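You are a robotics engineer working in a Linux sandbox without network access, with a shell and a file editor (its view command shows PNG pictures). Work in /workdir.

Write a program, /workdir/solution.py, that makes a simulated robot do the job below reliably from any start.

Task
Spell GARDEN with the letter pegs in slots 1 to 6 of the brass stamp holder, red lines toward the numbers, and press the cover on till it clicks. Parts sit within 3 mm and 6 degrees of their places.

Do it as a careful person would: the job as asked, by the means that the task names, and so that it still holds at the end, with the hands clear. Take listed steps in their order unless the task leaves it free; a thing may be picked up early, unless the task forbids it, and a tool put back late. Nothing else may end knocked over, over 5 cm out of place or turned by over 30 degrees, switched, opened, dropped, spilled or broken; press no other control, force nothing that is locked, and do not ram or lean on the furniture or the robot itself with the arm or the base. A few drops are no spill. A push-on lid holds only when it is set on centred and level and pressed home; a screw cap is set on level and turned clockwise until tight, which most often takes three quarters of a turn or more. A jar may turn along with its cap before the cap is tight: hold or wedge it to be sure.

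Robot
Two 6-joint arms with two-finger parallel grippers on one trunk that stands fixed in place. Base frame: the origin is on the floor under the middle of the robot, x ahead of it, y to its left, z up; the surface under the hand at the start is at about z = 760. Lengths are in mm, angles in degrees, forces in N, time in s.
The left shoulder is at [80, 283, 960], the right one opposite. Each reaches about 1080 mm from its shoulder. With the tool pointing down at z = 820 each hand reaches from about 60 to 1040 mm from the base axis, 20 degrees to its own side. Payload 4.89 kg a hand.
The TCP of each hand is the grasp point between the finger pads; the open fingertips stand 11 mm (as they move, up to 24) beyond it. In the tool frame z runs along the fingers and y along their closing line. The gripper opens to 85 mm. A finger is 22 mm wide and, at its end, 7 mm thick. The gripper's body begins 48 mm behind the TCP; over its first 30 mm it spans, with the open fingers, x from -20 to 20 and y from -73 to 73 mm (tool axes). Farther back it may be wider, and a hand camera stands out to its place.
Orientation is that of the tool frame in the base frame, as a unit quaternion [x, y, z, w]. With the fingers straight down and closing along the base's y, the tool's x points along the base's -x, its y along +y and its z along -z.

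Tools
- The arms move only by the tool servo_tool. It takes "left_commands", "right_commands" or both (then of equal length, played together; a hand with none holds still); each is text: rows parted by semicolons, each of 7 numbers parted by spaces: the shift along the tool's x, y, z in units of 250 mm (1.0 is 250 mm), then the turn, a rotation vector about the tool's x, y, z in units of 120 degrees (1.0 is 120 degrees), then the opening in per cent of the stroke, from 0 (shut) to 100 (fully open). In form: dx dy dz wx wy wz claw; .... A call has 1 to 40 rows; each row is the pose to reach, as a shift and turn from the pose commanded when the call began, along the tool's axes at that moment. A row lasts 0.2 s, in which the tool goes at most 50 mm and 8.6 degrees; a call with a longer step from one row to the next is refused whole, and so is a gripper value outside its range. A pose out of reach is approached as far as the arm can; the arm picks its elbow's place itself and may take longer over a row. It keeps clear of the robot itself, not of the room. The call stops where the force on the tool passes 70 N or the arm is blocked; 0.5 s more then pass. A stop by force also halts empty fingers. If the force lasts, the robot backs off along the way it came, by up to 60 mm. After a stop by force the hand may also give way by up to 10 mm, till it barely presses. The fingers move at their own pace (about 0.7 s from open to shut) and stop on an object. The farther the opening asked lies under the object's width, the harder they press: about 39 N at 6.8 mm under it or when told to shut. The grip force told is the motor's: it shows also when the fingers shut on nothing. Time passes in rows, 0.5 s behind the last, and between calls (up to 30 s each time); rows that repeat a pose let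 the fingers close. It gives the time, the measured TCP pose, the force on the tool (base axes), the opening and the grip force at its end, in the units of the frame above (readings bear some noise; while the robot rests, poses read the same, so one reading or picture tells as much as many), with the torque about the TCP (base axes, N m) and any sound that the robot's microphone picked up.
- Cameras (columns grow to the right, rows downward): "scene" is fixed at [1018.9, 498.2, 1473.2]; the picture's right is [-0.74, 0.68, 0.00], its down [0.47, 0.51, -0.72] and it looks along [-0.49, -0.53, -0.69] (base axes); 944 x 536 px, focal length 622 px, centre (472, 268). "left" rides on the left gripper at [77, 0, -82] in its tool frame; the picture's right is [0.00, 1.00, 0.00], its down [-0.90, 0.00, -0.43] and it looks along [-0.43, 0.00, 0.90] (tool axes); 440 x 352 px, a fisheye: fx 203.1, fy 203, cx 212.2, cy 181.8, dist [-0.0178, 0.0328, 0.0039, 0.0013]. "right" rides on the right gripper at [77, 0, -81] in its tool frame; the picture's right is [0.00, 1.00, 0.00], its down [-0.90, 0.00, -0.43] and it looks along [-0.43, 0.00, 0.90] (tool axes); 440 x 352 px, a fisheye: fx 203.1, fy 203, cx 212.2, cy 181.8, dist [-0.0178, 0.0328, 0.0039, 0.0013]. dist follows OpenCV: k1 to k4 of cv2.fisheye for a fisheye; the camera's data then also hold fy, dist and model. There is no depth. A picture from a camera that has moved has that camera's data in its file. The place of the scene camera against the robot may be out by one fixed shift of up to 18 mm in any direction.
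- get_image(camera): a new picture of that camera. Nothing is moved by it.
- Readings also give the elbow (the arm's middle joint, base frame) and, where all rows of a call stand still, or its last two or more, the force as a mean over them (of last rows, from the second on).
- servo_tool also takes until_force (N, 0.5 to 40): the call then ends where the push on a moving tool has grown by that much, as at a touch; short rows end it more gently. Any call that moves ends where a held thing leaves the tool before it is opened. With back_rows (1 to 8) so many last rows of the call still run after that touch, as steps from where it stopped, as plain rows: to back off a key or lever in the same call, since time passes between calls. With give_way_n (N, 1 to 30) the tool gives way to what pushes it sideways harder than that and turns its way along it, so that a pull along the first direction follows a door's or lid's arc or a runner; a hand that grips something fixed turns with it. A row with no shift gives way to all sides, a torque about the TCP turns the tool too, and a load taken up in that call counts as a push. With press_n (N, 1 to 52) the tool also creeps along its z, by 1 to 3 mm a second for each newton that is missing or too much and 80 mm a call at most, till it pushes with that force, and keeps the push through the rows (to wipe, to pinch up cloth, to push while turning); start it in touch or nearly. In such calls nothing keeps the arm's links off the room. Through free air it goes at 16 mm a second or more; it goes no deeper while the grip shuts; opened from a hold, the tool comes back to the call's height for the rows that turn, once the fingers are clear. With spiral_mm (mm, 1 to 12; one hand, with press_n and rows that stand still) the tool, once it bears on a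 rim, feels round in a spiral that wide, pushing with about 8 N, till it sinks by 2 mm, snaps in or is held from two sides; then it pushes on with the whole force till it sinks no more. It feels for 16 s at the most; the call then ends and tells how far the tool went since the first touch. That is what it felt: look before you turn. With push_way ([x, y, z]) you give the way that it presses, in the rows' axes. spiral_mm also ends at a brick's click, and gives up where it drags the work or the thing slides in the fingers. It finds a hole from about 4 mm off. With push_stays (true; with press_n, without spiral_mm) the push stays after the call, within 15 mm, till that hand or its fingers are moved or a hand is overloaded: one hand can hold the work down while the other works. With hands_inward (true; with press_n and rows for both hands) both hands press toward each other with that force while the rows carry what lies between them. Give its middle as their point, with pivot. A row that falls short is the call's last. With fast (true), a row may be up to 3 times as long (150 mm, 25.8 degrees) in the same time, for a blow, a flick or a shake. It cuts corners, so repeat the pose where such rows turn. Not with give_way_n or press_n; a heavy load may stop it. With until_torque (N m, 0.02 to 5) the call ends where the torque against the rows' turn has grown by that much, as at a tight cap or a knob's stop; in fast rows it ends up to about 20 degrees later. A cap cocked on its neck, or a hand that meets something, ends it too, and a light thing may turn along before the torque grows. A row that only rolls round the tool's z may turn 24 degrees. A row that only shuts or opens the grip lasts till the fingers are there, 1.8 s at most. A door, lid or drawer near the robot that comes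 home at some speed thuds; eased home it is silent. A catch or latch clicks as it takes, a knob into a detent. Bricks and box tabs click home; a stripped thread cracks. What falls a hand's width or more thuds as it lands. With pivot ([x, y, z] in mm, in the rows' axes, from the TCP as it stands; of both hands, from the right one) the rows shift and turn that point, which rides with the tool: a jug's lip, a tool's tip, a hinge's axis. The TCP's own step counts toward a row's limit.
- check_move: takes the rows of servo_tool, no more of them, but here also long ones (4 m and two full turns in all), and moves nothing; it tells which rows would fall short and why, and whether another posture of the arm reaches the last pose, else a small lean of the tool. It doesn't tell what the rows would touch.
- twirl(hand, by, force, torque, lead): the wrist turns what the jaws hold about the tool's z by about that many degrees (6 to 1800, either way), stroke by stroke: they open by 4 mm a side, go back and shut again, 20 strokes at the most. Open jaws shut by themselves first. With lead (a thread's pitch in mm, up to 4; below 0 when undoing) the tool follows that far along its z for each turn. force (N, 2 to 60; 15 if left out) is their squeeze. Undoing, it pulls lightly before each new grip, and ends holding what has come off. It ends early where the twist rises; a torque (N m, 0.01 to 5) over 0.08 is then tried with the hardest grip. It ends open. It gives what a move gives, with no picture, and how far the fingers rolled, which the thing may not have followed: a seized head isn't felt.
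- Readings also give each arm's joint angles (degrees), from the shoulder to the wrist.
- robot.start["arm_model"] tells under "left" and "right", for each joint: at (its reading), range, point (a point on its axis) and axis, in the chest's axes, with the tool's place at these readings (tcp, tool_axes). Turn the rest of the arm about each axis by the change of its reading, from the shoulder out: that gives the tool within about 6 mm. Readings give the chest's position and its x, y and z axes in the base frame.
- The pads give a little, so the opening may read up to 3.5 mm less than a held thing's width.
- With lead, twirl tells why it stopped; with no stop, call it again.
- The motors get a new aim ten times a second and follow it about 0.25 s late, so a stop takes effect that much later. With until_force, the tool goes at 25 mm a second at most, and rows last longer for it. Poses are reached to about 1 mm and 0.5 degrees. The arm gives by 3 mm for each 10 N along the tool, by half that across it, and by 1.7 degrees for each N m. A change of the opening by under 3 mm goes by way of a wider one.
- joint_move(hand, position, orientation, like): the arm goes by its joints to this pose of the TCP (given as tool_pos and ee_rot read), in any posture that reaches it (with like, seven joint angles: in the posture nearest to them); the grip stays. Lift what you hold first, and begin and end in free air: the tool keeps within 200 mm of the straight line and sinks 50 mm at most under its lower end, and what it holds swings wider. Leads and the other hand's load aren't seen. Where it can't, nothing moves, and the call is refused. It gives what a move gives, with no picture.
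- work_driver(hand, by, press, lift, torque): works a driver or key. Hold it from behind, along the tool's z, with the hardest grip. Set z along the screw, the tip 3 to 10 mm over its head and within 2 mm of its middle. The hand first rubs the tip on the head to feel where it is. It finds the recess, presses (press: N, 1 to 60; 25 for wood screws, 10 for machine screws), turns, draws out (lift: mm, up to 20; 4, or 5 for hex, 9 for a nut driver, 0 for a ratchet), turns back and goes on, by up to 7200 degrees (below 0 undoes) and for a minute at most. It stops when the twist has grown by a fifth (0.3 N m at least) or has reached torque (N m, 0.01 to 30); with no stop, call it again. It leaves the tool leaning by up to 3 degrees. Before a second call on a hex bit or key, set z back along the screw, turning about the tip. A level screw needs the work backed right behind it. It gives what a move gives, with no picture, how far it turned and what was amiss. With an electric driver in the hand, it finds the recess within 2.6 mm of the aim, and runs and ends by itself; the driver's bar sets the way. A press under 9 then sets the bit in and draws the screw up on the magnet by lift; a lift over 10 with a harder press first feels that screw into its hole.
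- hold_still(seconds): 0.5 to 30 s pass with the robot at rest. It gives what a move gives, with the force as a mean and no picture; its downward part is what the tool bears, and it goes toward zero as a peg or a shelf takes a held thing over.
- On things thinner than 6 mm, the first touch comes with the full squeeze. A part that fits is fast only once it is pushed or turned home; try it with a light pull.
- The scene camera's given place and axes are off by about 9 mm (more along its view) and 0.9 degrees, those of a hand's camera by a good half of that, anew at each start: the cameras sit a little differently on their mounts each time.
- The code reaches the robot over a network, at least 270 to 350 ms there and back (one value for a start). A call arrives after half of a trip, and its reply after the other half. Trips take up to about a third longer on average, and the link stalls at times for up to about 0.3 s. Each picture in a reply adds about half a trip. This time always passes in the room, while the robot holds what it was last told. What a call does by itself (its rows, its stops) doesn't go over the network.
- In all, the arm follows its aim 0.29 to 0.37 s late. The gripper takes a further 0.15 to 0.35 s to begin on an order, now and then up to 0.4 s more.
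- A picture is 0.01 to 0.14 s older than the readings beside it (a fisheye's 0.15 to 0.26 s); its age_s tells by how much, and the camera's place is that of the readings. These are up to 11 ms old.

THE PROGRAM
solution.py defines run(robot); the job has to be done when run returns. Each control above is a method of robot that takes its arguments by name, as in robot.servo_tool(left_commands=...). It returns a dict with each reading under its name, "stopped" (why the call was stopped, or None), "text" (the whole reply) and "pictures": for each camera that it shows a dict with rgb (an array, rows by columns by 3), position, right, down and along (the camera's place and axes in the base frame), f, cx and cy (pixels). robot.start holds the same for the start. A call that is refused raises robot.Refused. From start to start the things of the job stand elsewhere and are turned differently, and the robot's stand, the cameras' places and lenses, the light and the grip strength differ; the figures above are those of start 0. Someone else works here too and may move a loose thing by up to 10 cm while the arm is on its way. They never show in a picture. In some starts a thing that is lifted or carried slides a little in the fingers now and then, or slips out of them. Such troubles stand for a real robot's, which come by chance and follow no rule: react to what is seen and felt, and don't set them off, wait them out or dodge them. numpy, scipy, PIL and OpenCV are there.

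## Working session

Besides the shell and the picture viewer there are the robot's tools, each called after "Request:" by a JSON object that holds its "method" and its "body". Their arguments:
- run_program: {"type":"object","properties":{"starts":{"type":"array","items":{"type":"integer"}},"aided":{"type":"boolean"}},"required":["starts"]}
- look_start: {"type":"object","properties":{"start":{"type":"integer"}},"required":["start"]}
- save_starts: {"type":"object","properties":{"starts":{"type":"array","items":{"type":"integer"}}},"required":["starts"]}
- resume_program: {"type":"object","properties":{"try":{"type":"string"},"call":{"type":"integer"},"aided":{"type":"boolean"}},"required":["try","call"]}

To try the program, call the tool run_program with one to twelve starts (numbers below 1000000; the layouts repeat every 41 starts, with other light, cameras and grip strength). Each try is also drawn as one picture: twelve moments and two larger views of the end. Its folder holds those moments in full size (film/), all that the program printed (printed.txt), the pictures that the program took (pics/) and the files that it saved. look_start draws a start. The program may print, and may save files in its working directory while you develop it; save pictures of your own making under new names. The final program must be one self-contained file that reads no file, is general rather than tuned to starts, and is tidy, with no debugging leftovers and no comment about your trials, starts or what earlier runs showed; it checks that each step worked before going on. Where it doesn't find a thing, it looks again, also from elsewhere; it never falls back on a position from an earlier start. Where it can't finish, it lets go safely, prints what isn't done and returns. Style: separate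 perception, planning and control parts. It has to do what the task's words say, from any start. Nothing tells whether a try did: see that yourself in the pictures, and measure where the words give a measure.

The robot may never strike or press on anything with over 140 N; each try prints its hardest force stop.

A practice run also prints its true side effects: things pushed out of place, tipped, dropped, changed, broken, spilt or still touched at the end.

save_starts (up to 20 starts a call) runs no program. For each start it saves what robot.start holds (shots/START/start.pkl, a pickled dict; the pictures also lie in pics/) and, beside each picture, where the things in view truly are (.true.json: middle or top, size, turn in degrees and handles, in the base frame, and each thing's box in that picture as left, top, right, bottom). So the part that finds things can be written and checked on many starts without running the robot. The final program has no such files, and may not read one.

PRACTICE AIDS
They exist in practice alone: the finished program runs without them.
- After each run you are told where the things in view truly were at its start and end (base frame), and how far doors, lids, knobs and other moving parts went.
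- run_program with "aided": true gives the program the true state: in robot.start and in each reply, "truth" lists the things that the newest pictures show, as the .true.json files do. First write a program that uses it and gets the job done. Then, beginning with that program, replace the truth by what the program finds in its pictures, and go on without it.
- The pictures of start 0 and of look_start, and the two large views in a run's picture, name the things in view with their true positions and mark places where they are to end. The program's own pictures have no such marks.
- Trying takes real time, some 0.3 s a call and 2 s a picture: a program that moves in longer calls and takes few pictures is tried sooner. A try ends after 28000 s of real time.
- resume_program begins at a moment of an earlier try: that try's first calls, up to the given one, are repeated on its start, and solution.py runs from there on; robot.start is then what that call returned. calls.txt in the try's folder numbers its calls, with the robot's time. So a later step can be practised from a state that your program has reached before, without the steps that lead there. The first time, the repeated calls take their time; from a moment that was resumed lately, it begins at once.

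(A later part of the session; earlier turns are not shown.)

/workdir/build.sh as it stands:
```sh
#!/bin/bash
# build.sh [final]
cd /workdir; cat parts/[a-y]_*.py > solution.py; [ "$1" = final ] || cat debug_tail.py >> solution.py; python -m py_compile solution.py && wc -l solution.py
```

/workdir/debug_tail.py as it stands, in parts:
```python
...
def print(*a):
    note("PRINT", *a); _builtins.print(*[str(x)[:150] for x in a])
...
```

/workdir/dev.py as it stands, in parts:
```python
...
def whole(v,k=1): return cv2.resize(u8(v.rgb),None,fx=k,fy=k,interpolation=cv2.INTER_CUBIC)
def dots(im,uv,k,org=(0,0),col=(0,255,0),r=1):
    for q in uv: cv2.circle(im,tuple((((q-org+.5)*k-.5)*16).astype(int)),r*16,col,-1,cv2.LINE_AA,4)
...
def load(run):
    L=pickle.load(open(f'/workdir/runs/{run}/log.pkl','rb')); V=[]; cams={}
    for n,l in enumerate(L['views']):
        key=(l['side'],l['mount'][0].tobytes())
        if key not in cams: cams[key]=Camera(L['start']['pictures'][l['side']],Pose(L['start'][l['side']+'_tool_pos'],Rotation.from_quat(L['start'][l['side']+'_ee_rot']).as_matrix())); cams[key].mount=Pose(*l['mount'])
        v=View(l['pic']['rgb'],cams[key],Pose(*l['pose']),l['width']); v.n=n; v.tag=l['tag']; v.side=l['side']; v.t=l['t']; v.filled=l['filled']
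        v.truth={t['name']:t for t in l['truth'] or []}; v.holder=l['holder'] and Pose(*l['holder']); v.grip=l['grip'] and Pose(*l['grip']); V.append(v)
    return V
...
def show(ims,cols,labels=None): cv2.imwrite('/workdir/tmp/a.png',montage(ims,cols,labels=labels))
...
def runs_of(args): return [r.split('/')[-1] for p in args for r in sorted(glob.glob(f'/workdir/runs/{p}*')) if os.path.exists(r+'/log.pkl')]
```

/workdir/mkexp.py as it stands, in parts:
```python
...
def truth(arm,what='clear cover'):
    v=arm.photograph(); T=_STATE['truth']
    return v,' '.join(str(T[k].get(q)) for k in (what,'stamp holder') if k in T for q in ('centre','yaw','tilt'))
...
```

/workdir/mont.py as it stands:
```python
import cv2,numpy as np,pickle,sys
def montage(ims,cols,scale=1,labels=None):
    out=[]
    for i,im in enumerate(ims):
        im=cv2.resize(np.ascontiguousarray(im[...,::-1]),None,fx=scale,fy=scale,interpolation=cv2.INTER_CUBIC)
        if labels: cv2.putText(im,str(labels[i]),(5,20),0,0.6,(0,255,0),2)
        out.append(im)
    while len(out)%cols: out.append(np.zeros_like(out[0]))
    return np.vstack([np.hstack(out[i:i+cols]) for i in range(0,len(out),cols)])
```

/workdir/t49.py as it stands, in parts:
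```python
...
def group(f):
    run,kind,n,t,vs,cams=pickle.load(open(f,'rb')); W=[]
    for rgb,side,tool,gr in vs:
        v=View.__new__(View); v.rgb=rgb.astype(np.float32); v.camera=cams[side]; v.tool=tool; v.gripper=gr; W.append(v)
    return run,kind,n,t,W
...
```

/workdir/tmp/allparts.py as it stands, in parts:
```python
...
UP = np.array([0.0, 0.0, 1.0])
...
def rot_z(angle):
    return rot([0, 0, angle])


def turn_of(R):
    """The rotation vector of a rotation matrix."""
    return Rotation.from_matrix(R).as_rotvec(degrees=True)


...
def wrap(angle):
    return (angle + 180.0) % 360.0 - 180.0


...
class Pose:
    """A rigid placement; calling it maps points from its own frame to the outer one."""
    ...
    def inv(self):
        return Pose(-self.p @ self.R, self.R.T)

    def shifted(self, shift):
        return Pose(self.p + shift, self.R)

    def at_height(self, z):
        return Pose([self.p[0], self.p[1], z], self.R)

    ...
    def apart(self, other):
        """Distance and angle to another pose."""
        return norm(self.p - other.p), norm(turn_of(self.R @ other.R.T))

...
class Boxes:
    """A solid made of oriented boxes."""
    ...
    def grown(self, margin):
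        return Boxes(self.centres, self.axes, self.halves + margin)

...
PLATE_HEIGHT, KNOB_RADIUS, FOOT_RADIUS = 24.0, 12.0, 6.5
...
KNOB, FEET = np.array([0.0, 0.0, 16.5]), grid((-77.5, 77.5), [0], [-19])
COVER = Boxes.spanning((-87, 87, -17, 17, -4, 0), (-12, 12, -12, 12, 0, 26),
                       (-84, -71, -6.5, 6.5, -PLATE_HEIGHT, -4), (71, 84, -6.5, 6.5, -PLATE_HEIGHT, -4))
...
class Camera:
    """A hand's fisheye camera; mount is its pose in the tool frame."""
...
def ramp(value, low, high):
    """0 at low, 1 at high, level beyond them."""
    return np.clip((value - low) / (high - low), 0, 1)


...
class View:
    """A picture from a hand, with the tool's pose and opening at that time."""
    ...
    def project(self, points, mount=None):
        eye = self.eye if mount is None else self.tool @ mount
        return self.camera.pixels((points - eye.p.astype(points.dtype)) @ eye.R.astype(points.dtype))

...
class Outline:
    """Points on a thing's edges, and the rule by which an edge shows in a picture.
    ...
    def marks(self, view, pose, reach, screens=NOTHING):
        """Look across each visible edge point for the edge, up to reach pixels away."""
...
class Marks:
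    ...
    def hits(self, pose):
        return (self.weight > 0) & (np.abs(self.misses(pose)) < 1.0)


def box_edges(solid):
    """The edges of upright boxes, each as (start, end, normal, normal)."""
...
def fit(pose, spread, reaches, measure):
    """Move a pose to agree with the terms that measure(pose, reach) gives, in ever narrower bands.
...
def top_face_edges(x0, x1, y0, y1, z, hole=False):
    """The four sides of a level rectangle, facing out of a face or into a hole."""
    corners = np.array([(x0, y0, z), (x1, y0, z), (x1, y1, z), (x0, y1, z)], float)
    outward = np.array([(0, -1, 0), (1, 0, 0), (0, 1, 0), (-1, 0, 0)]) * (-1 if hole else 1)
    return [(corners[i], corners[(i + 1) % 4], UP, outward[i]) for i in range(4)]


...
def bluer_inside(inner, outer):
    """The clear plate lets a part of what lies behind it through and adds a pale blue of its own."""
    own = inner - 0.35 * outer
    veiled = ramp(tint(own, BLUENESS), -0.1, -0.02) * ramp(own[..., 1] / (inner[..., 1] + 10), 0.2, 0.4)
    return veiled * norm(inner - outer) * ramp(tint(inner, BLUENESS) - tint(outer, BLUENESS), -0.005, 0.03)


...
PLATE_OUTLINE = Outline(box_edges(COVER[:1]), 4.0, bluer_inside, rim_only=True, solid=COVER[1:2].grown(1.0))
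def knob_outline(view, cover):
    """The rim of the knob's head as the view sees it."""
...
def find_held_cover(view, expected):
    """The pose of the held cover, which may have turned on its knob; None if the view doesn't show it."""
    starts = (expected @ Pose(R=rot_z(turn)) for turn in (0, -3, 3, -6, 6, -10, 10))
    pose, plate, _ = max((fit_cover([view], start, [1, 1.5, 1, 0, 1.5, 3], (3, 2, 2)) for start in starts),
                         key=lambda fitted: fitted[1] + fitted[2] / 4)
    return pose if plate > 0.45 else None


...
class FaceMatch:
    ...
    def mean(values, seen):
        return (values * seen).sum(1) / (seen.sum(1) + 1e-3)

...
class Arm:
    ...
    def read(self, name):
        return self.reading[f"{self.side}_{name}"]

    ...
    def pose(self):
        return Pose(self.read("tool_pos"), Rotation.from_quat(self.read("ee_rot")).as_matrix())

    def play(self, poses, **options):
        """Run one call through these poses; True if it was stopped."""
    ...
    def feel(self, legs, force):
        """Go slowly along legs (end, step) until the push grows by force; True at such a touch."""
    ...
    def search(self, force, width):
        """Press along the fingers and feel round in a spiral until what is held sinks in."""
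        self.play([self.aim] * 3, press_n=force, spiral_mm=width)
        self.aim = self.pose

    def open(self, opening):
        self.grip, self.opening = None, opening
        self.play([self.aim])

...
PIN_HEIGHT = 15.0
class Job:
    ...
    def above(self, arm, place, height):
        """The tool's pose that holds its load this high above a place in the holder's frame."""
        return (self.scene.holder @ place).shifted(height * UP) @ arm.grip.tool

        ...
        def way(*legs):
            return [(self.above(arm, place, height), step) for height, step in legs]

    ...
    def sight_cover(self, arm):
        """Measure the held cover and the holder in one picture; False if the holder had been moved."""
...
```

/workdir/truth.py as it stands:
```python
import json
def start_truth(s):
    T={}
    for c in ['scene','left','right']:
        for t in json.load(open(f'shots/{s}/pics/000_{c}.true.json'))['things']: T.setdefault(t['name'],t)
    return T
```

View /workdir/tmp/a.png

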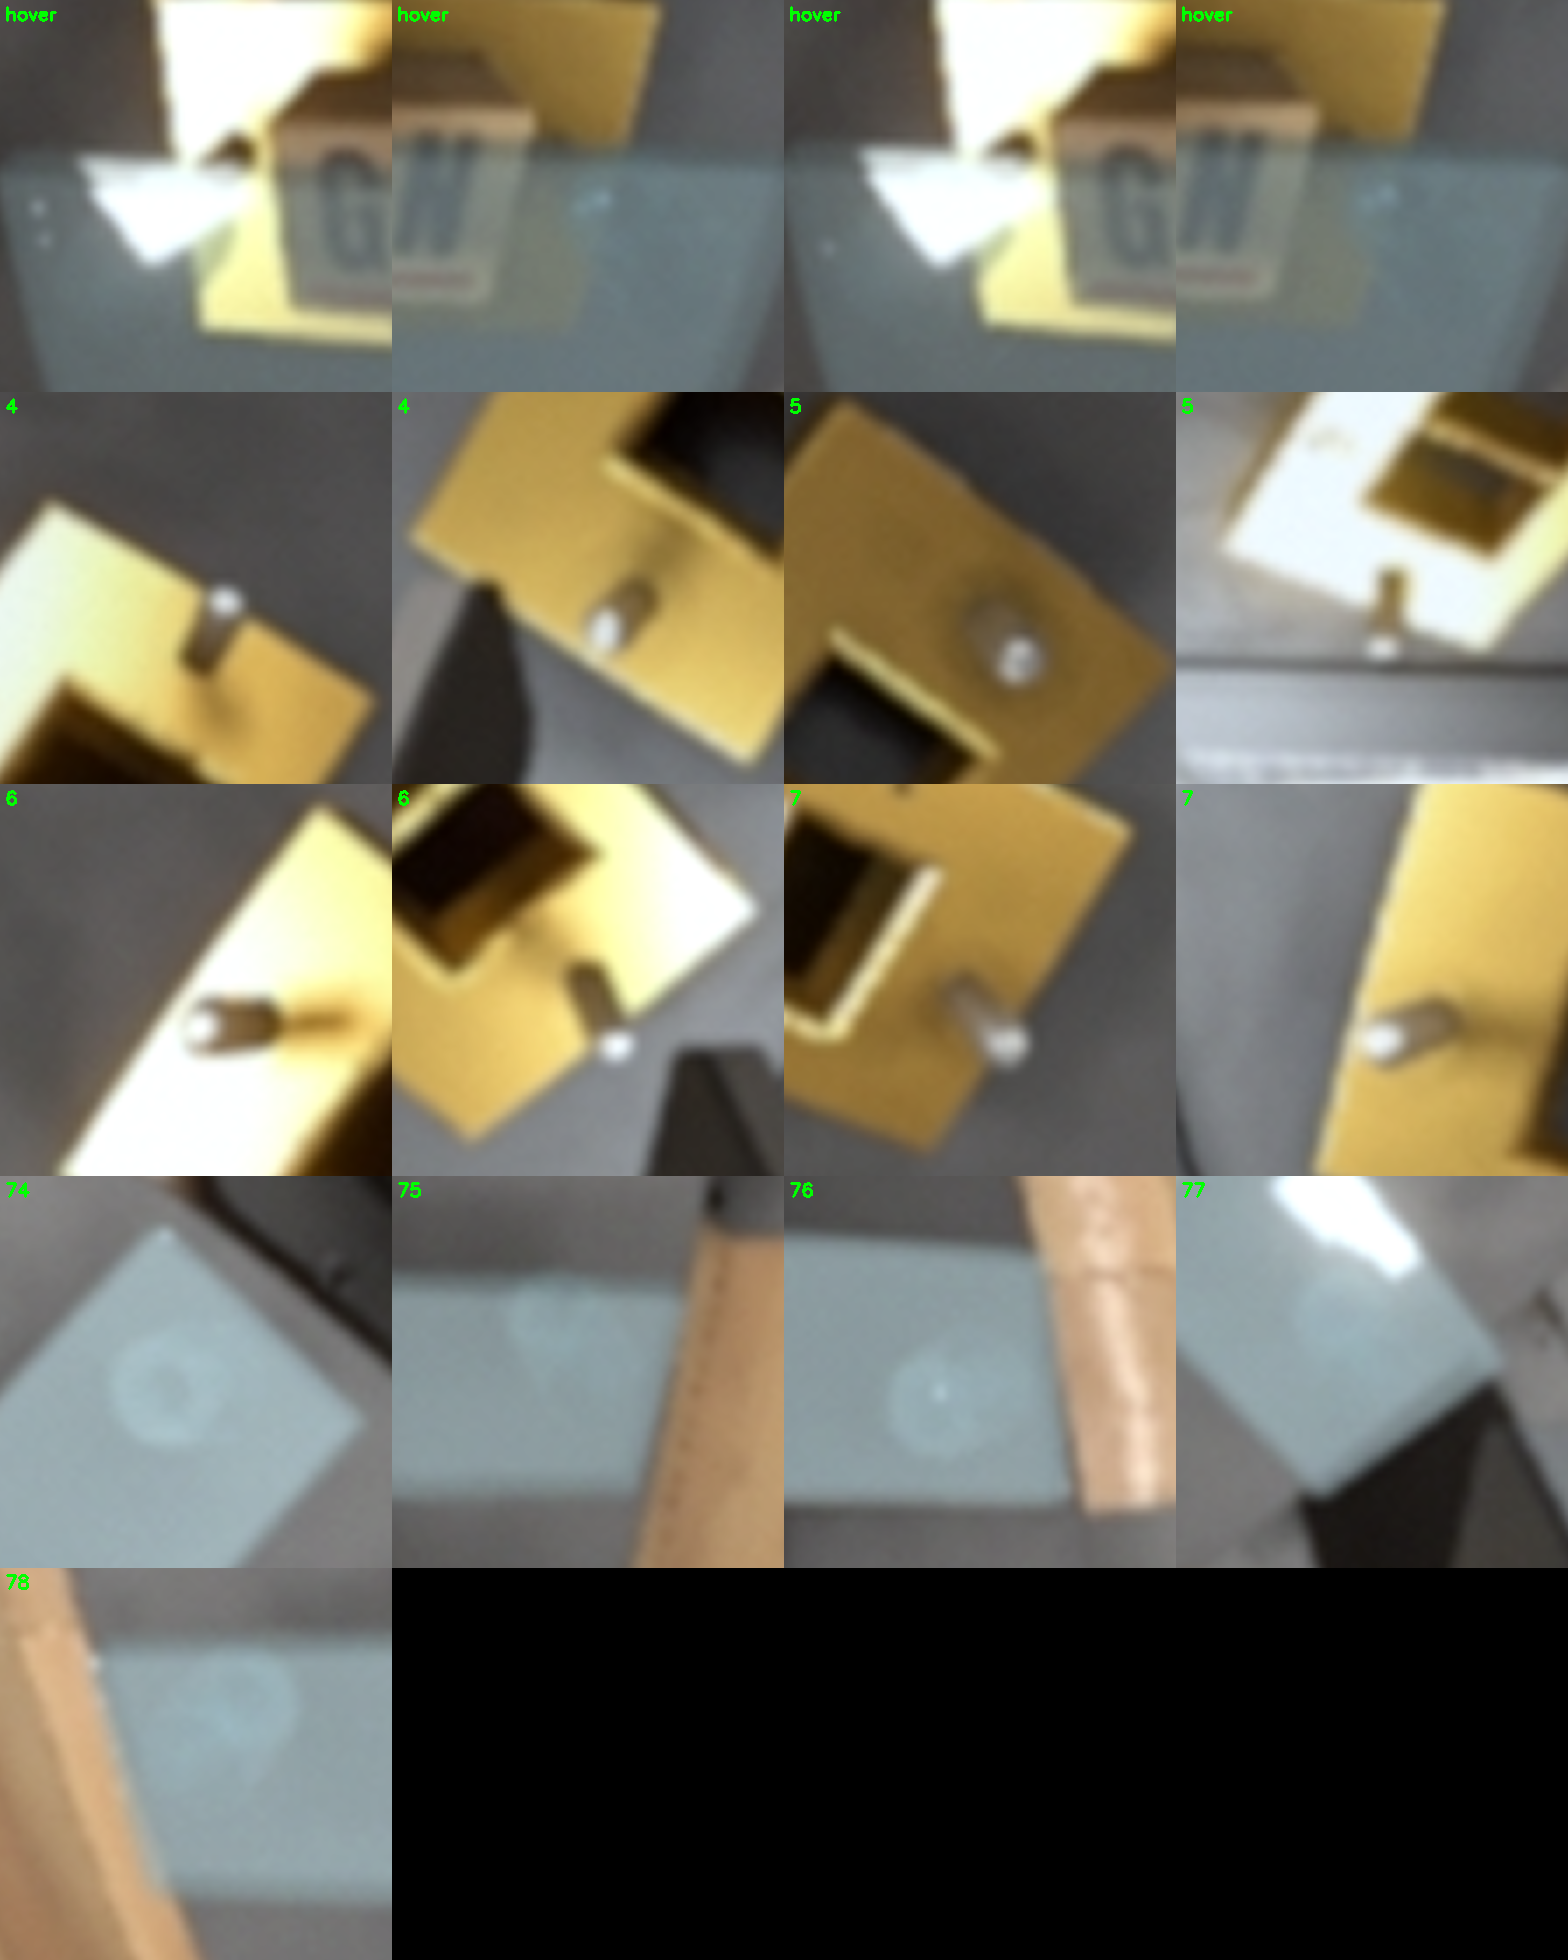

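```bash
cd /workdir; cat > tmp/b3.py <<'E'
def body(job,arm):
    place=Pose(PLATE_HEIGHT*UP,rot_z(180)); sc=job.scene
    job.sight_cover(arm)
    def feet():
        c=(sc.holder@place).inv()@arm.pose@arm.grip.tool.inv()
        return (c(FEET)-FEET)[:,:2].ravel(),c.p[2]
    offs=[(0,0,0),(1.5,0,0),(0,-1.5,0),(0,0,1),(-1,1,-1),(0,2.5,0),(-2,-1,.5),(0,0,-1.5),(1,1,1.5),(0,0,0)]
    for x,y,t in offs:
        pl=place@Pose([x,y,0],rot_z(t)); way=lambda *legs:[(job.above(arm,pl,h),s) for h,s in legs]
        hit=arm.feel(way((PIN_HEIGHT+2,1.5),(PIN_HEIGHT-4,0.6),(6,1.5)),force=3); out=['%.1f'%feet()[1]]
        centre=arm.aim
        for r in (0.8,1.5,2.2,3.0):
            if feet()[1]<7.5: break
            c=centre.at_height(arm.aim.p[2])
            arm.play([c.shifted(rot_z(a)@[r,0,0]) for a in range(0,361,30)]+[c],press_n=FORCE)
            arm.aim=arm.pose
            v,tt=truth(arm); out.append('%.1f/%s/%s'%(feet()[1],_STATE['truth']['clear cover']['tilt'],arm.read('contact_force')[2]))
        print((x,y,t),' '.join(out),_STATE['truth']['stamp holder']['centre'],arm.sounds)
        if arm.sounds: break
        job.sight_cover(arm)
        up=arm.feel([(job.above(arm,place,PIN_HEIGHT+4),1.5)],force=6)
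        g=arm.grip.tool; job.sight_cover(arm); T=_STATE['truth']
        print('    up',up,'%.1f'%feet()[1],'regrip %.1f %.1f'%g.apart(arm.grip.tool),'tilt',T['clear cover']['tilt'],T['stamp holder']['centre'])
        if up: break
FORCE=4
E
python mkexp.py 023_start74 80 tmp/b3.py
```

```text
2019 solution.py
```

Request:
{"method": "resume_program", "body": {"try": "023_start74", "call": 230, "aided": true}}

```text
start 74: the program ran to its end; ended at 727 s after 83 calls; force stops 0; side effects: wd cover is still touched; picture: runs/026_start74/film.png
truly, at the start (base frame, mm): stamp holder middle [652.0, 79.0, 777.0], turned -33.0 degrees; letter g peg middle [554.0, 249.0, 786.0], turned -10.0 degrees; letter a peg middle [530.0, 346.0, 786.0], turned -177.0 degrees; letter r peg middle [625.0, -301.0, 770.0], turned -102.0 degrees; letter d peg middle [646.0, 403.0, 786.0], turned -1.0 degrees; letter e peg middle [750.0, 361.0, 771.0], turned 180.0 degrees; letter n peg middle [624.0, -50.0, 786.0], turned 172.0 degrees; clear cover middle [570.0, -195.0, 789.0], turned 174.0 degrees; letter b peg middle [575.0, -140.0, 786.0], turned 93.0 degrees; letter t peg middle [614.0, 354.0, 786.0], turned -13.0 degrees; second letter board middle [630.0, -140.0, 764.0], turned -90.0 degrees; letter s peg middle [672.0, 312.0, 786.0], turned 168.0 degrees; first letter board middle [615.0, 321.0, 764.0], turned -97.0 degrees; square acrylic block middle [802.0, -72.0, 770.0], turned -77.0 degrees; long lettering stamp middle [802.0, -72.0, 764.0], turned 103.0 degrees
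truly, at the end (base frame, mm): stamp holder middle [654.0, 80.0, 778.0], turned -33.0 degrees; letter g peg middle [609.0, 113.0, 780.0], turned -33.0 degrees; letter a peg middle [628.0, 101.0, 780.0], turned -33.0 degrees; letter r peg middle [646.0, 88.0, 780.0], turned -34.0 degrees; letter d peg middle [665.0, 76.0, 780.0], turned -33.0 degrees; letter e peg middle [683.0, 65.0, 780.0], turned -33.0 degrees; letter n peg middle [701.0, 53.0, 780.0], turned -33.0 degrees; clear cover middle [656.0, 83.0, 805.0], turned 147.0 degrees; square acrylic block middle [802.0, -72.0, 770.0], turned -77.0 degrees; long lettering stamp middle [802.0, -72.0, 764.0], turned 103.0 degrees; pink ledger card middle [866.0, 133.0, 763.0], turned -82.0 degrees; letter s peg middle [672.0, 312.0, 786.0], turned 168.0 degrees; second letter board middle [630.0, -140.0, 764.0], turned -90.0 degrees; letter b peg middle [575.0, -140.0, 786.0], turned 93.0 degrees; first letter board middle [615.0, 321.0, 764.0], turned -97.0 degrees; scrap paper sheet middle [906.0, 172.0, 763.0], its own corners [[772.0, 319.0, 763.0], [815.0, -4.0, 763.0], [1039.0, 26.0, 763.0], [996.0, 349.0, 763.0]], 100% lying open
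(0, 0, 0) 14.8 14.1/0/4.2 13.5/1/2.3 8.4/1/-1.5 0.9/1/0.2 [654.0, 79.0, 777.0] []
    up False 18.3 regrip 1.1 0.8 tilt 1 [654.0, 79.0, 777.0]
(1.5, 0, 0) 14.3 11.8/2/4.4 5.4/2/-0.1 [654.0, 79.0, 777.0] []
    up False 18.2 regrip 0.4 1.3 tilt 1 [654.0, 79.0, 777.0]
(0, -1.5, 0) 14.5 14.4/2/5.1 14.0/2/2.7 10.9/3/-0.4 3.3/4/2.0 [654.0, 79.0, 777.0] []
    up False 18.5 regrip 0.4 0.0 tilt 4 [654.0, 79.0, 777.0]
(0, 0, 1) 14.2 12.3/4/2.8 11.5/5/2.8 3.6/3/0.0 [653.0, 79.0, 777.0] []
    up False 18.7 regrip 1.7 1.4 tilt 2 [653.0, 79.0, 777.0]
(-1, 1, -1) 15.4 14.5/2/4.3 14.5/3/2.3 13.8/1/3.4 13.7/1/1.6 [654.0, 79.0, 777.0] []
    up False 17.7 regrip 0.4 0.3 tilt 1 [654.0, 79.0, 777.0]
(0, 2.5, 0) 14.2 7.1/2/-0.9 [654.0, 79.0, 777.0] []
    up False 19.5 regrip 1.1 1.0 tilt 2 [654.0, 79.0, 777.0]
(-2, -1, 0.5) 15.1 14.8/2/3.6 14.6/2/4.6 14.3/1/3.9 14.5/0/2.6 [654.0, 79.0, 777.0] []
    up False 17.5 regrip 1.1 1.0 tilt 0 [654.0, 79.0, 777.0]
(0, 0, -1.5) 14.0 13.8/0/4.4 13.2/1/3.4 7.9/1/0.7 -0.3/1/2.6 [654.0, 80.0, 778.0] ['heard: snap']
```

```bash
cd /workdir; cat > t55.py <<'E'
from dev import *
ims=[];labs=[]
V=load('025_start74'); V0=load('023_start74'); V1=load('023_start69')
for v in [V0[79],V0[80],V[1],V[5],V1[62],V1[63]]:
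    exp=v.tool@v.grip.inv(); pose=find_held_cover(v,exp); k=3
    im=whole(v,k)
    for o in (PLATE_OUTLINE,knob_outline(v,pose)):
        m=o.marks(v,pose,2.); h=m.hits(pose); px=v.project(pose(m.points))
        dots(im,px[h],k,(0,0),(0,255,0)); dots(im,px[~h],k,(0,0),(255,0,0))
    ims.append(im[150*k:275*k,70*k:360*k]); labs.append(str(v.n))
show(ims,2,labs)
for v in V[:28:2]:
    g=v.tool.inv()@find_held_cover(v,v.tool@v.grip.inv()); t=v.truth['clear cover']
    gt=v.tool.inv()@Pose(t['centre'],rot_z(t['yaw']))
    print(v.n,g.p,'%.2f'%g.yaw,turn_of(g.R@gt.R.T),'true',gt.p,'%.1f'%gt.yaw)
E
python t55.py
```

```text
0 [-0.57 -0.26 32.37] -87.11 [-0.06  0.05  0.38] true [-0.61  0.04 31.4 ] -87.5
2 [-1.59 -0.19 32.48] -86.36 [-0.06  0.06  1.12] true [-0.55 -0.46 31.5 ] -87.5
4 [-1.46 -0.19 32.53] -86.30 [0.08 0.17 0.77] true [ 0.14  0.37 30.5 ] -87.1
6 [-1.5  -0.16 32.49] -86.38 [ 0.28 -0.23  0.69] true [-0.15  0.2  30.6 ] -87.1
8 [-1.45 -0.14 32.48] -86.25 [ 0.02 -0.04  0.34] true [-0.44  0.02 30.9 ] -86.6
10 [-1.64 -0.2  32.47] -86.35 [-0.18 -0.1   0.73] true [-0.64 -0.03 30.7 ] -87.1
12 [-1.51 -0.1  32.43] -86.28 [-0.11  0.31  0.8 ] true [-0.66  0.7  30.59] -87.1
14 [-1.72 -0.09 32.47] -86.14 [-0.2   0.2   0.94] true [-0.41 -0.09 30.7 ] -87.1
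16 [-1.43 -0.08 32.35] -85.93 [ 0.07 -0.4   0.81] true [-0.02  0.27 30.8 ] -86.7
18 [-1.75 -0.13 32.38] -86.05 [0.13 0.07 1.2 ] true [-0.13  0.38 30.6 ] -87.3
20 [-1.54 -0.2  32.3 ] -85.88 [-0.08 -0.05  0.63] true [-0.69 -0.54 30.5 ] -86.5
22 [-1.53 -0.18 32.23] -85.56 [-0.01  0.02  1.18] true [-0.63  0.24 29.8 ] -86.7
24 [-1.86 -0.23 32.42] -86.00 [-0.07  0.01  0.09] true [-0.32  0.2  31.  ] -86.1
26 [-1.43 -0.04 32.24] -85.59 [-0.03  0.02  0.97] true [-1.27 -0.09 30.9 ] -86.6
```

View /workdir/tmp/a.png

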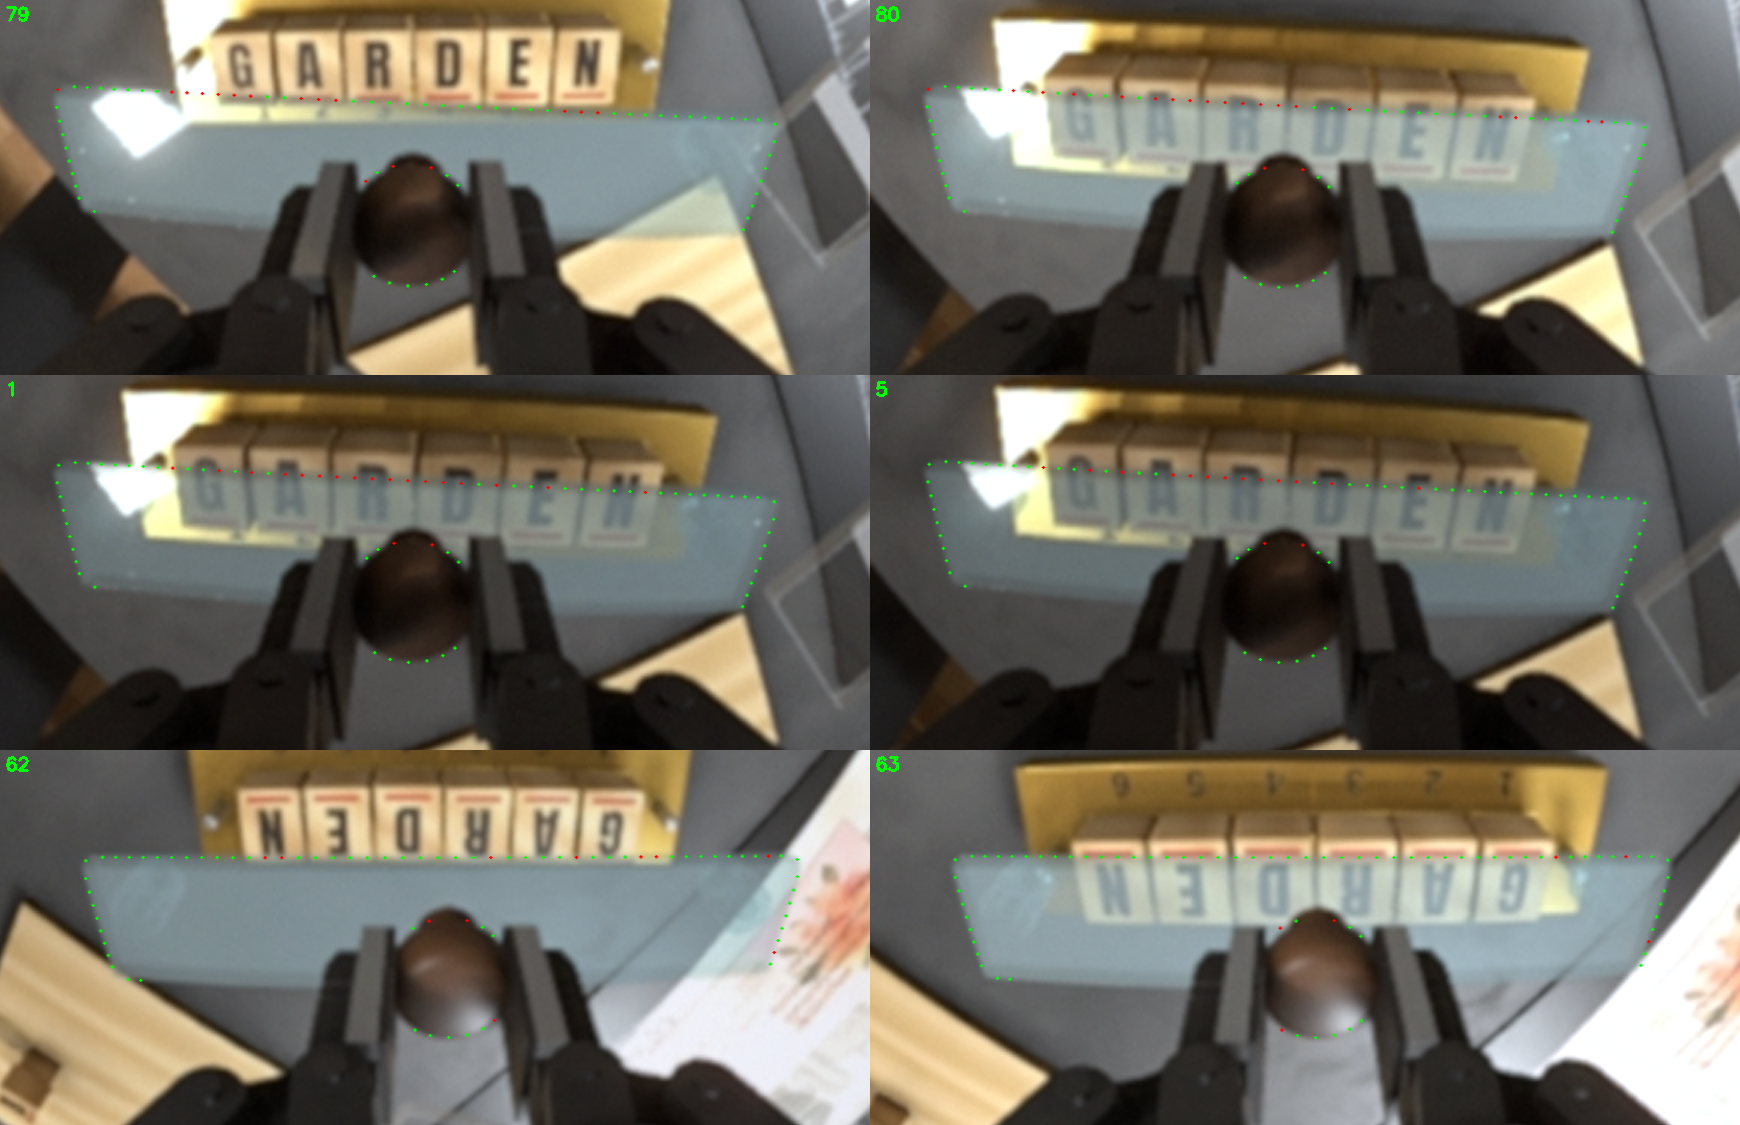

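```bash
cd /workdir; cat > t56.py <<'E'
"""collect held-cover views with truth"""
from dev import *
out=[]
for run in runs_of(['013','014','015','016','017','019','020','021','022','023','025','026']):
    V=load(run); W=[v for v in V if 'sight_cover' in v.tag and 'clear cover' in v.truth and v.grip]
    if run[:3]=='025': W=W[:6:2]
    for v in W:
        t=v.truth['clear cover']; h=v.truth.get('stamp holder')
        out.append((run,v.n,v.rgb.astype(np.uint8),v.camera.mount,v.tool,v.gripper,v.grip,t,h,v.holder,v.filled,(v.camera.focal,v.camera.centre,v.camera.dist),np.uint8(v.camera.field)))
pickle.dump(out,open('tmp/held.pkl','wb')); print(len(out))
E
python t56.py; cat > t57.py <<'E'
from dev import *
import allparts as A
def cases():
    C=[]
    for run,n,rgb,mount,tool,gr,grip,t,h,holder,filled,(f,c,d),field in pickle.load(open('tmp/held.pkl','rb')):
        cam=Camera.__new__(Camera); cam.mount=mount; cam.focal,cam.centre,cam.dist=f,c,d; cam.field=np.float32(field)
        v=View.__new__(View); v.rgb=np.float32(rgb); v.camera=cam; v.tool=tool; v.gripper=gr; v.grip=grip; v.true=t; v.run=run; v.n=n; v.holder=holder; v.th=h; v.filled=filled; C.append(v)
    return C
def rate(name,C,f):
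    E=[]
    for v in C:
        p=f(v,v.tool@v.grip.inv()); t=v.true
        e=(p([0,0,1])-t['centre'])@v.tool.R; E.append((*e,wrap(2*(p.yaw-t['yaw']))/2,np.degrees(np.arccos(min(1,p.R[2,2])))-t['tilt'])); v.e=E[-1]; v.g=v.tool.inv()@p
    E=np.array(E); new=np.array([v.run[:3]>='019' and v.run[:3]!='026' for v in C])
    D=np.array([(*(a.g.p-b.g.p),wrap(a.g.yaw-b.g.yaw)) for a,b in zip(C,C[1:]) if a.run==b.run and b.n==a.n+1 and a.run[:3]<'025'])
    print('%-14s'%name,'mean',E[new].mean(0),'sd',E[new].std(0),'max',np.abs(E[new]).max(0),'pair',np.sqrt((D**2).mean(0)),np.abs(D).max(0),flush=True)
    return E
if __name__=='__main__':
    C=cases(); rate('now',C,find_held_cover)
    TOP=top_face_edges(-87,87,-17,17,0)
    def paler(i,o): return bluer_inside(i,o)*ramp((i-o)[...,1],-5,10)
    def dimmer(i,o): return bluer_inside(i,o)*ramp((i-o)[...,1],10,-5)
    def paler2(i,o): return bluer_inside(i,o)*((i-o)[...,1]>0)
    def dimmer2(i,o): return bluer_inside(i,o)*((i-o)[...,1]<0)
    def mk(outs,spread,knob=True):
        def f(v,exp):
            p=find_held_cover(v,exp)
            return fit(p,spread,(2,2,2),lambda at,r:[o.marks(v,at,r) for o in outs+([knob_outline(v,at)] if knob else [])])
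        return f
    S=COVER[1:2].grown(1.0)
    two=[Outline(TOP,4.0,paler,solid=S),Outline(box_edges(COVER[:1]),4.0,dimmer,rim_only=True,solid=S)]
    sp=[1,1.5,1,0,1.5,3]
    rate('two',C,mk(two,sp)); rate('two noknob',C,mk(two,sp,False))
    for v in C:
        g=v.gripper; h=g.halves.copy(); h[4:6,0]-=4; v.gripper=Boxes(g.centres,g.axes,h)
    rate('slim',C,find_held_cover); rate('slim two',C,mk(two,sp)); rate('slim two nk',C,mk(two,sp,False)); rate('slim two roll',C,mk(two,[1,1.5,1,2,1.5,3]))
E
python t57.py
```

```text
112
now            mean [-0.32 -0.08  0.3  -0.13 -0.14] sd [0.58 0.61 0.43 0.46 0.62] max [1.66 1.88 1.39 1.22 1.53] pair [0.69 0.53 0.24 0.57] [1.85 1.76 0.61 1.37]
two            mean [-0.1  -0.12  0.25 -0.05 -0.06] sd [0.6  0.68 0.4  0.52 0.69] max [1.58 2.29 1.07 1.94 1.65] pair [0.94 0.75 0.29 0.7 ] [2.23 2.04 0.7  1.78]
two noknob     mean [-0.1  -0.12  0.3  -0.07 -0.1 ] sd [0.62 0.65 0.4  0.5  0.65] max [2.12 2.03 1.27 1.93 1.8 ] pair [1.22 0.63 0.31 0.71] [4.   1.43 1.2  2.04]
slim           mean [-0.33 -0.08  0.32 -0.11 -0.14] sd [0.55 0.54 0.42 0.47 0.57] max [1.54 1.67 1.39 1.21 1.28] pair [0.65 0.6  0.33 0.6 ] [1.65 1.61 1.33 1.77]
slim two       mean [-0.06 -0.09  0.26 -0.04 -0.01] sd [0.57 0.7  0.39 0.67 0.65] max [1.64 2.18 1.08 2.54 1.67] pair [0.88 0.83 0.42 0.84] [2.26 2.15 1.42 2.6 ]
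slim two nk    mean [-0.06 -0.04  0.31 -0.07  0.05] sd [0.56 0.95 0.4  0.76 0.73] max [1.6  3.81 1.25 2.78 3.05] pair [1.02 1.4  0.41 1.01] [3.42 4.53 1.43 3.18]
slim two roll  mean [-0.08 -0.08  0.26 -0.05  0.72] sd [0.5  0.71 0.39 0.66 0.98] max [1.21 2.45 1.1  2.51 4.14] pair [0.75 0.88 0.4  0.85] [1.5  2.43 1.64 2.57]
```

```bash
cd /workdir; python - <<'E'
import glob,re,numpy as np
# how far above its seat does a peg stand when the lowering ends?
R=[]
for d in glob.glob('runs/01[79]*')+glob.glob('runs/023*'):
    L=open(d+'/notes.txt').read().split('\n'); inside=False
    for i,l in enumerate(L):
        if '> insert' in l: inside=True; z=None; n=0
        m=re.search(r"\{'until_force': 8\} \[(.*?)\] err \[(.*?)\]",l)
        if inside and m: z=float(m.group(1).split()[2]); seat=z-float(m.group(2).split()[2])+4; first=z-seat; n+=1
        m=re.search(r"spiral_mm': 4\} \[(.*?)\]",l)
        if inside and m: z=float(m.group(1).split()[2])
        if inside and '> check_seated' in l: R.append((first,z-seat,n)); inside=False
R=np.array(R); print(len(R),np.percentile(R[:,1],[0,1,10,50,90,99,100]).round(1),R[R[:,0]>3].round(1).tolist())
E
```

```text
186 [-1.  -0.6 -0.1  0.3  0.8  2.6 13. ] [[8.2, 8.2, 1.0], [14.5, 0.3, 1.0], [14.4, 0.6, 1.0], [14.2, 0.1, 1.0], [13.0, 13.0, 1.0], [14.1, 0.4, 1.0], [15.0, -0.0, 1.0], [17.8, 0.5, 1.0]]
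```

```bash
cd /workdir; python - <<'E'
import glob,re,numpy as np
for d in sorted(glob.glob('runs/01[79]*')+glob.glob('runs/023*')):
    L=open(d+'/notes.txt').read().split('\n'); inside=False
    for i,l in enumerate(L):
        if '> insert' in l: inside=True; z=None; i0=i
        m=re.search(r"\{'until_force': 8\} \[(.*?)\] err \[(.*?)\]",l)
        if inside and m: z=float(m.group(1).split()[2]); seat=z-float(m.group(2).split()[2])+4; j=i
        m=re.search(r"spiral_mm': 4\} \[(.*?)\]",l)
        if inside and m: z=float(m.group(1).split()[2])
        if inside and '> check_seated' in l:
            inside=False
            if z-seat>1.2: print(d,'%.1f'%(z-seat)); print('\n'.join(x[:200] for x in L[j-5:i+5]))
E
```

```text
runs/019_start44 8.2
 763.8     view102 right insert/fit_in/sight_peg [629.2  68.  835.5]
 763.8     < find_held_peg <[629.63  67.33 821.92] yaw -79.6 z[-0.  0.  1.]> cpu 0.0
 763.8     < track_holder <[632.28  55.17 780.08] yaw -79.6 z[0. 0. 1.]> cpu 0.0
 767.5         TRUE letter a peg [626.0, 87.0, 779.0] yaw -81.0 tilt 0 [761.0, 798.0]
 767.5         TRUE letter r peg [630.0, 66.0, 788.0] yaw -80.0 tilt 1 [769.0, 807.0]
 767.5       . right 13 {'until_force': 8} [630.1  66.5 819.9] err [ 0.21 -0.14 12.24] F [0.8, -1.1, -0.2] M [-0.01, 0.0, 0.01] w 26.0 22.9 ['stopped in row 12 (right hand): the force on the tool chan
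 769.1        TRUE letter r peg [630.0, 66.0, 779.0] yaw -79.0 tilt 0 [761.0, 798.0]
 769.1      . right 1 {} [629.8  67.2 820.5] err [-0.09  0.56  0.6 ] F [0.0, -0.2, 0.0] M [-0.03, -0.01, -0.03] w 34.0 0.0 []
 770.7    > check_seated [right 2]
 770.7     view103 right set_letter/insert/check_seated [629.4  67.  845.3]
 770.7     < track_holder <[632.15  54.99 780.08] yaw -79.6 z[0. 0. 1.]> cpu 0.0
 770.7  > proofread []
 777.7     . right 1 {} [685.   66.4 833.3] err [ 0.43  0.05 -0.27] F [-0.3, -0.1, 0.3] M [0.01, 0.01, -0.04] w 85.0 0.1 []
runs/019_start57 1.6
 596.7       . left 10 {'until_force': 4} [545.8 -10.4 831.5] err [-0.41 -0.61 -1.22] F [0.5, 0.5, 0.2] M [0.01, 0.04, 0.03] w 26.1 31.9 []
 596.7     view82 left insert/fit_in/sight_peg [545.8 -10.4 831.5]
 596.7     < find_held_peg <[547.51 -10.56 819.56] yaw 168.4 z[-0.  0.  1.]> cpu 0.0
 596.7     < track_holder <[580.67 -16.98 779.82] yaw 168.3 z[0. 0. 1.]> cpu 0.0
 600.8         TRUE letter e peg [548.0, -10.0, 780.0] yaw 168.0 tilt 3 [761.0, 799.0]
 600.8       . left 12 {'until_force': 8} [546.5  -9.9 811.4] err [0.41 0.1  5.64] F [0.0, 1.1, -0.7] M [0.0, 0.01, -0.03] w 26.1 31.8 ['stopped in row 12 (left hand): the force on the tool changed by
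 602.5        TRUE letter e peg [548.0, -10.0, 779.0] yaw 168.0 tilt 0 [761.0, 798.0]
 602.5      . left 1 {} [546.5  -9.9 811.3] err [ 0.41  0.1  -0.1 ] F [-0.1, -0.5, 0.8] M [0.02, -0.01, 0.01] w 33.8 0.0 []
 604.3    > check_seated [left 4]
 604.3     view83 left set_letter/insert/check_seated [545.8 -10.7 843.4]
 604.3     < track_holder <[580.73 -17.4  779.82] yaw 168.0 z[0. 0. 1.]> cpu 0.0
 604.3  > set_letter [5]
 604.3   > candidate [N]
runs/019_start62 13.0
 498.8       . left 10 {'until_force': 4} [619.7   3.  835. ] err [ 1.93 -1.14  0.54] F [0.0, 0.4, -0.6] M [0.0, -0.03, 0.01] w 25.8 38.9 []
 498.8     view59 left insert/fit_in/sight_peg [619.7   3.  835. ]
 498.8     < find_held_peg <[622.04   3.1  821.49] yaw -180.0 z[-0.  0.  1.]> cpu 0.0
 498.8     < track_holder <[631.78   4.23 779.92] yaw -179.5 z[0. 0. 1.]> cpu 0.0
 502.3         TRUE letter d peg [621.0, 4.0, 792.0] yaw -179.0 tilt 1 [774.0, 811.0]
 502.3       . left 13 {'until_force': 8} [619.    3.5 824.4] err [ 1.13 -0.49 16.96] F [-0.8, 2.7, -1.6] M [0.11, 0.0, -0.07] w 25.8 38.9 ['stopped in row 10 (left hand): the force on the tool change
 504.0        TRUE letter d peg [621.0, 4.0, 779.0] yaw -179.0 tilt 0 [761.0, 798.0]
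 504.0      . left 1 {} [619.5   2.6 825.3] err [ 1.63 -1.39  0.9 ] F [-0.7, 0.0, 0.0] M [-0.03, 0.01, -0.03] w 33.5 0.1 []
 505.7    > check_seated [left 3]
 505.7     view60 left set_letter/insert/check_seated [618.3   2.2 849.1]
 505.7     < track_holder <[632.07   3.98 779.92] yaw -179.6 z[0. 0. 1.]> cpu 0.0
 505.7  > set_letter [4]
 505.7   > candidate [E]
```

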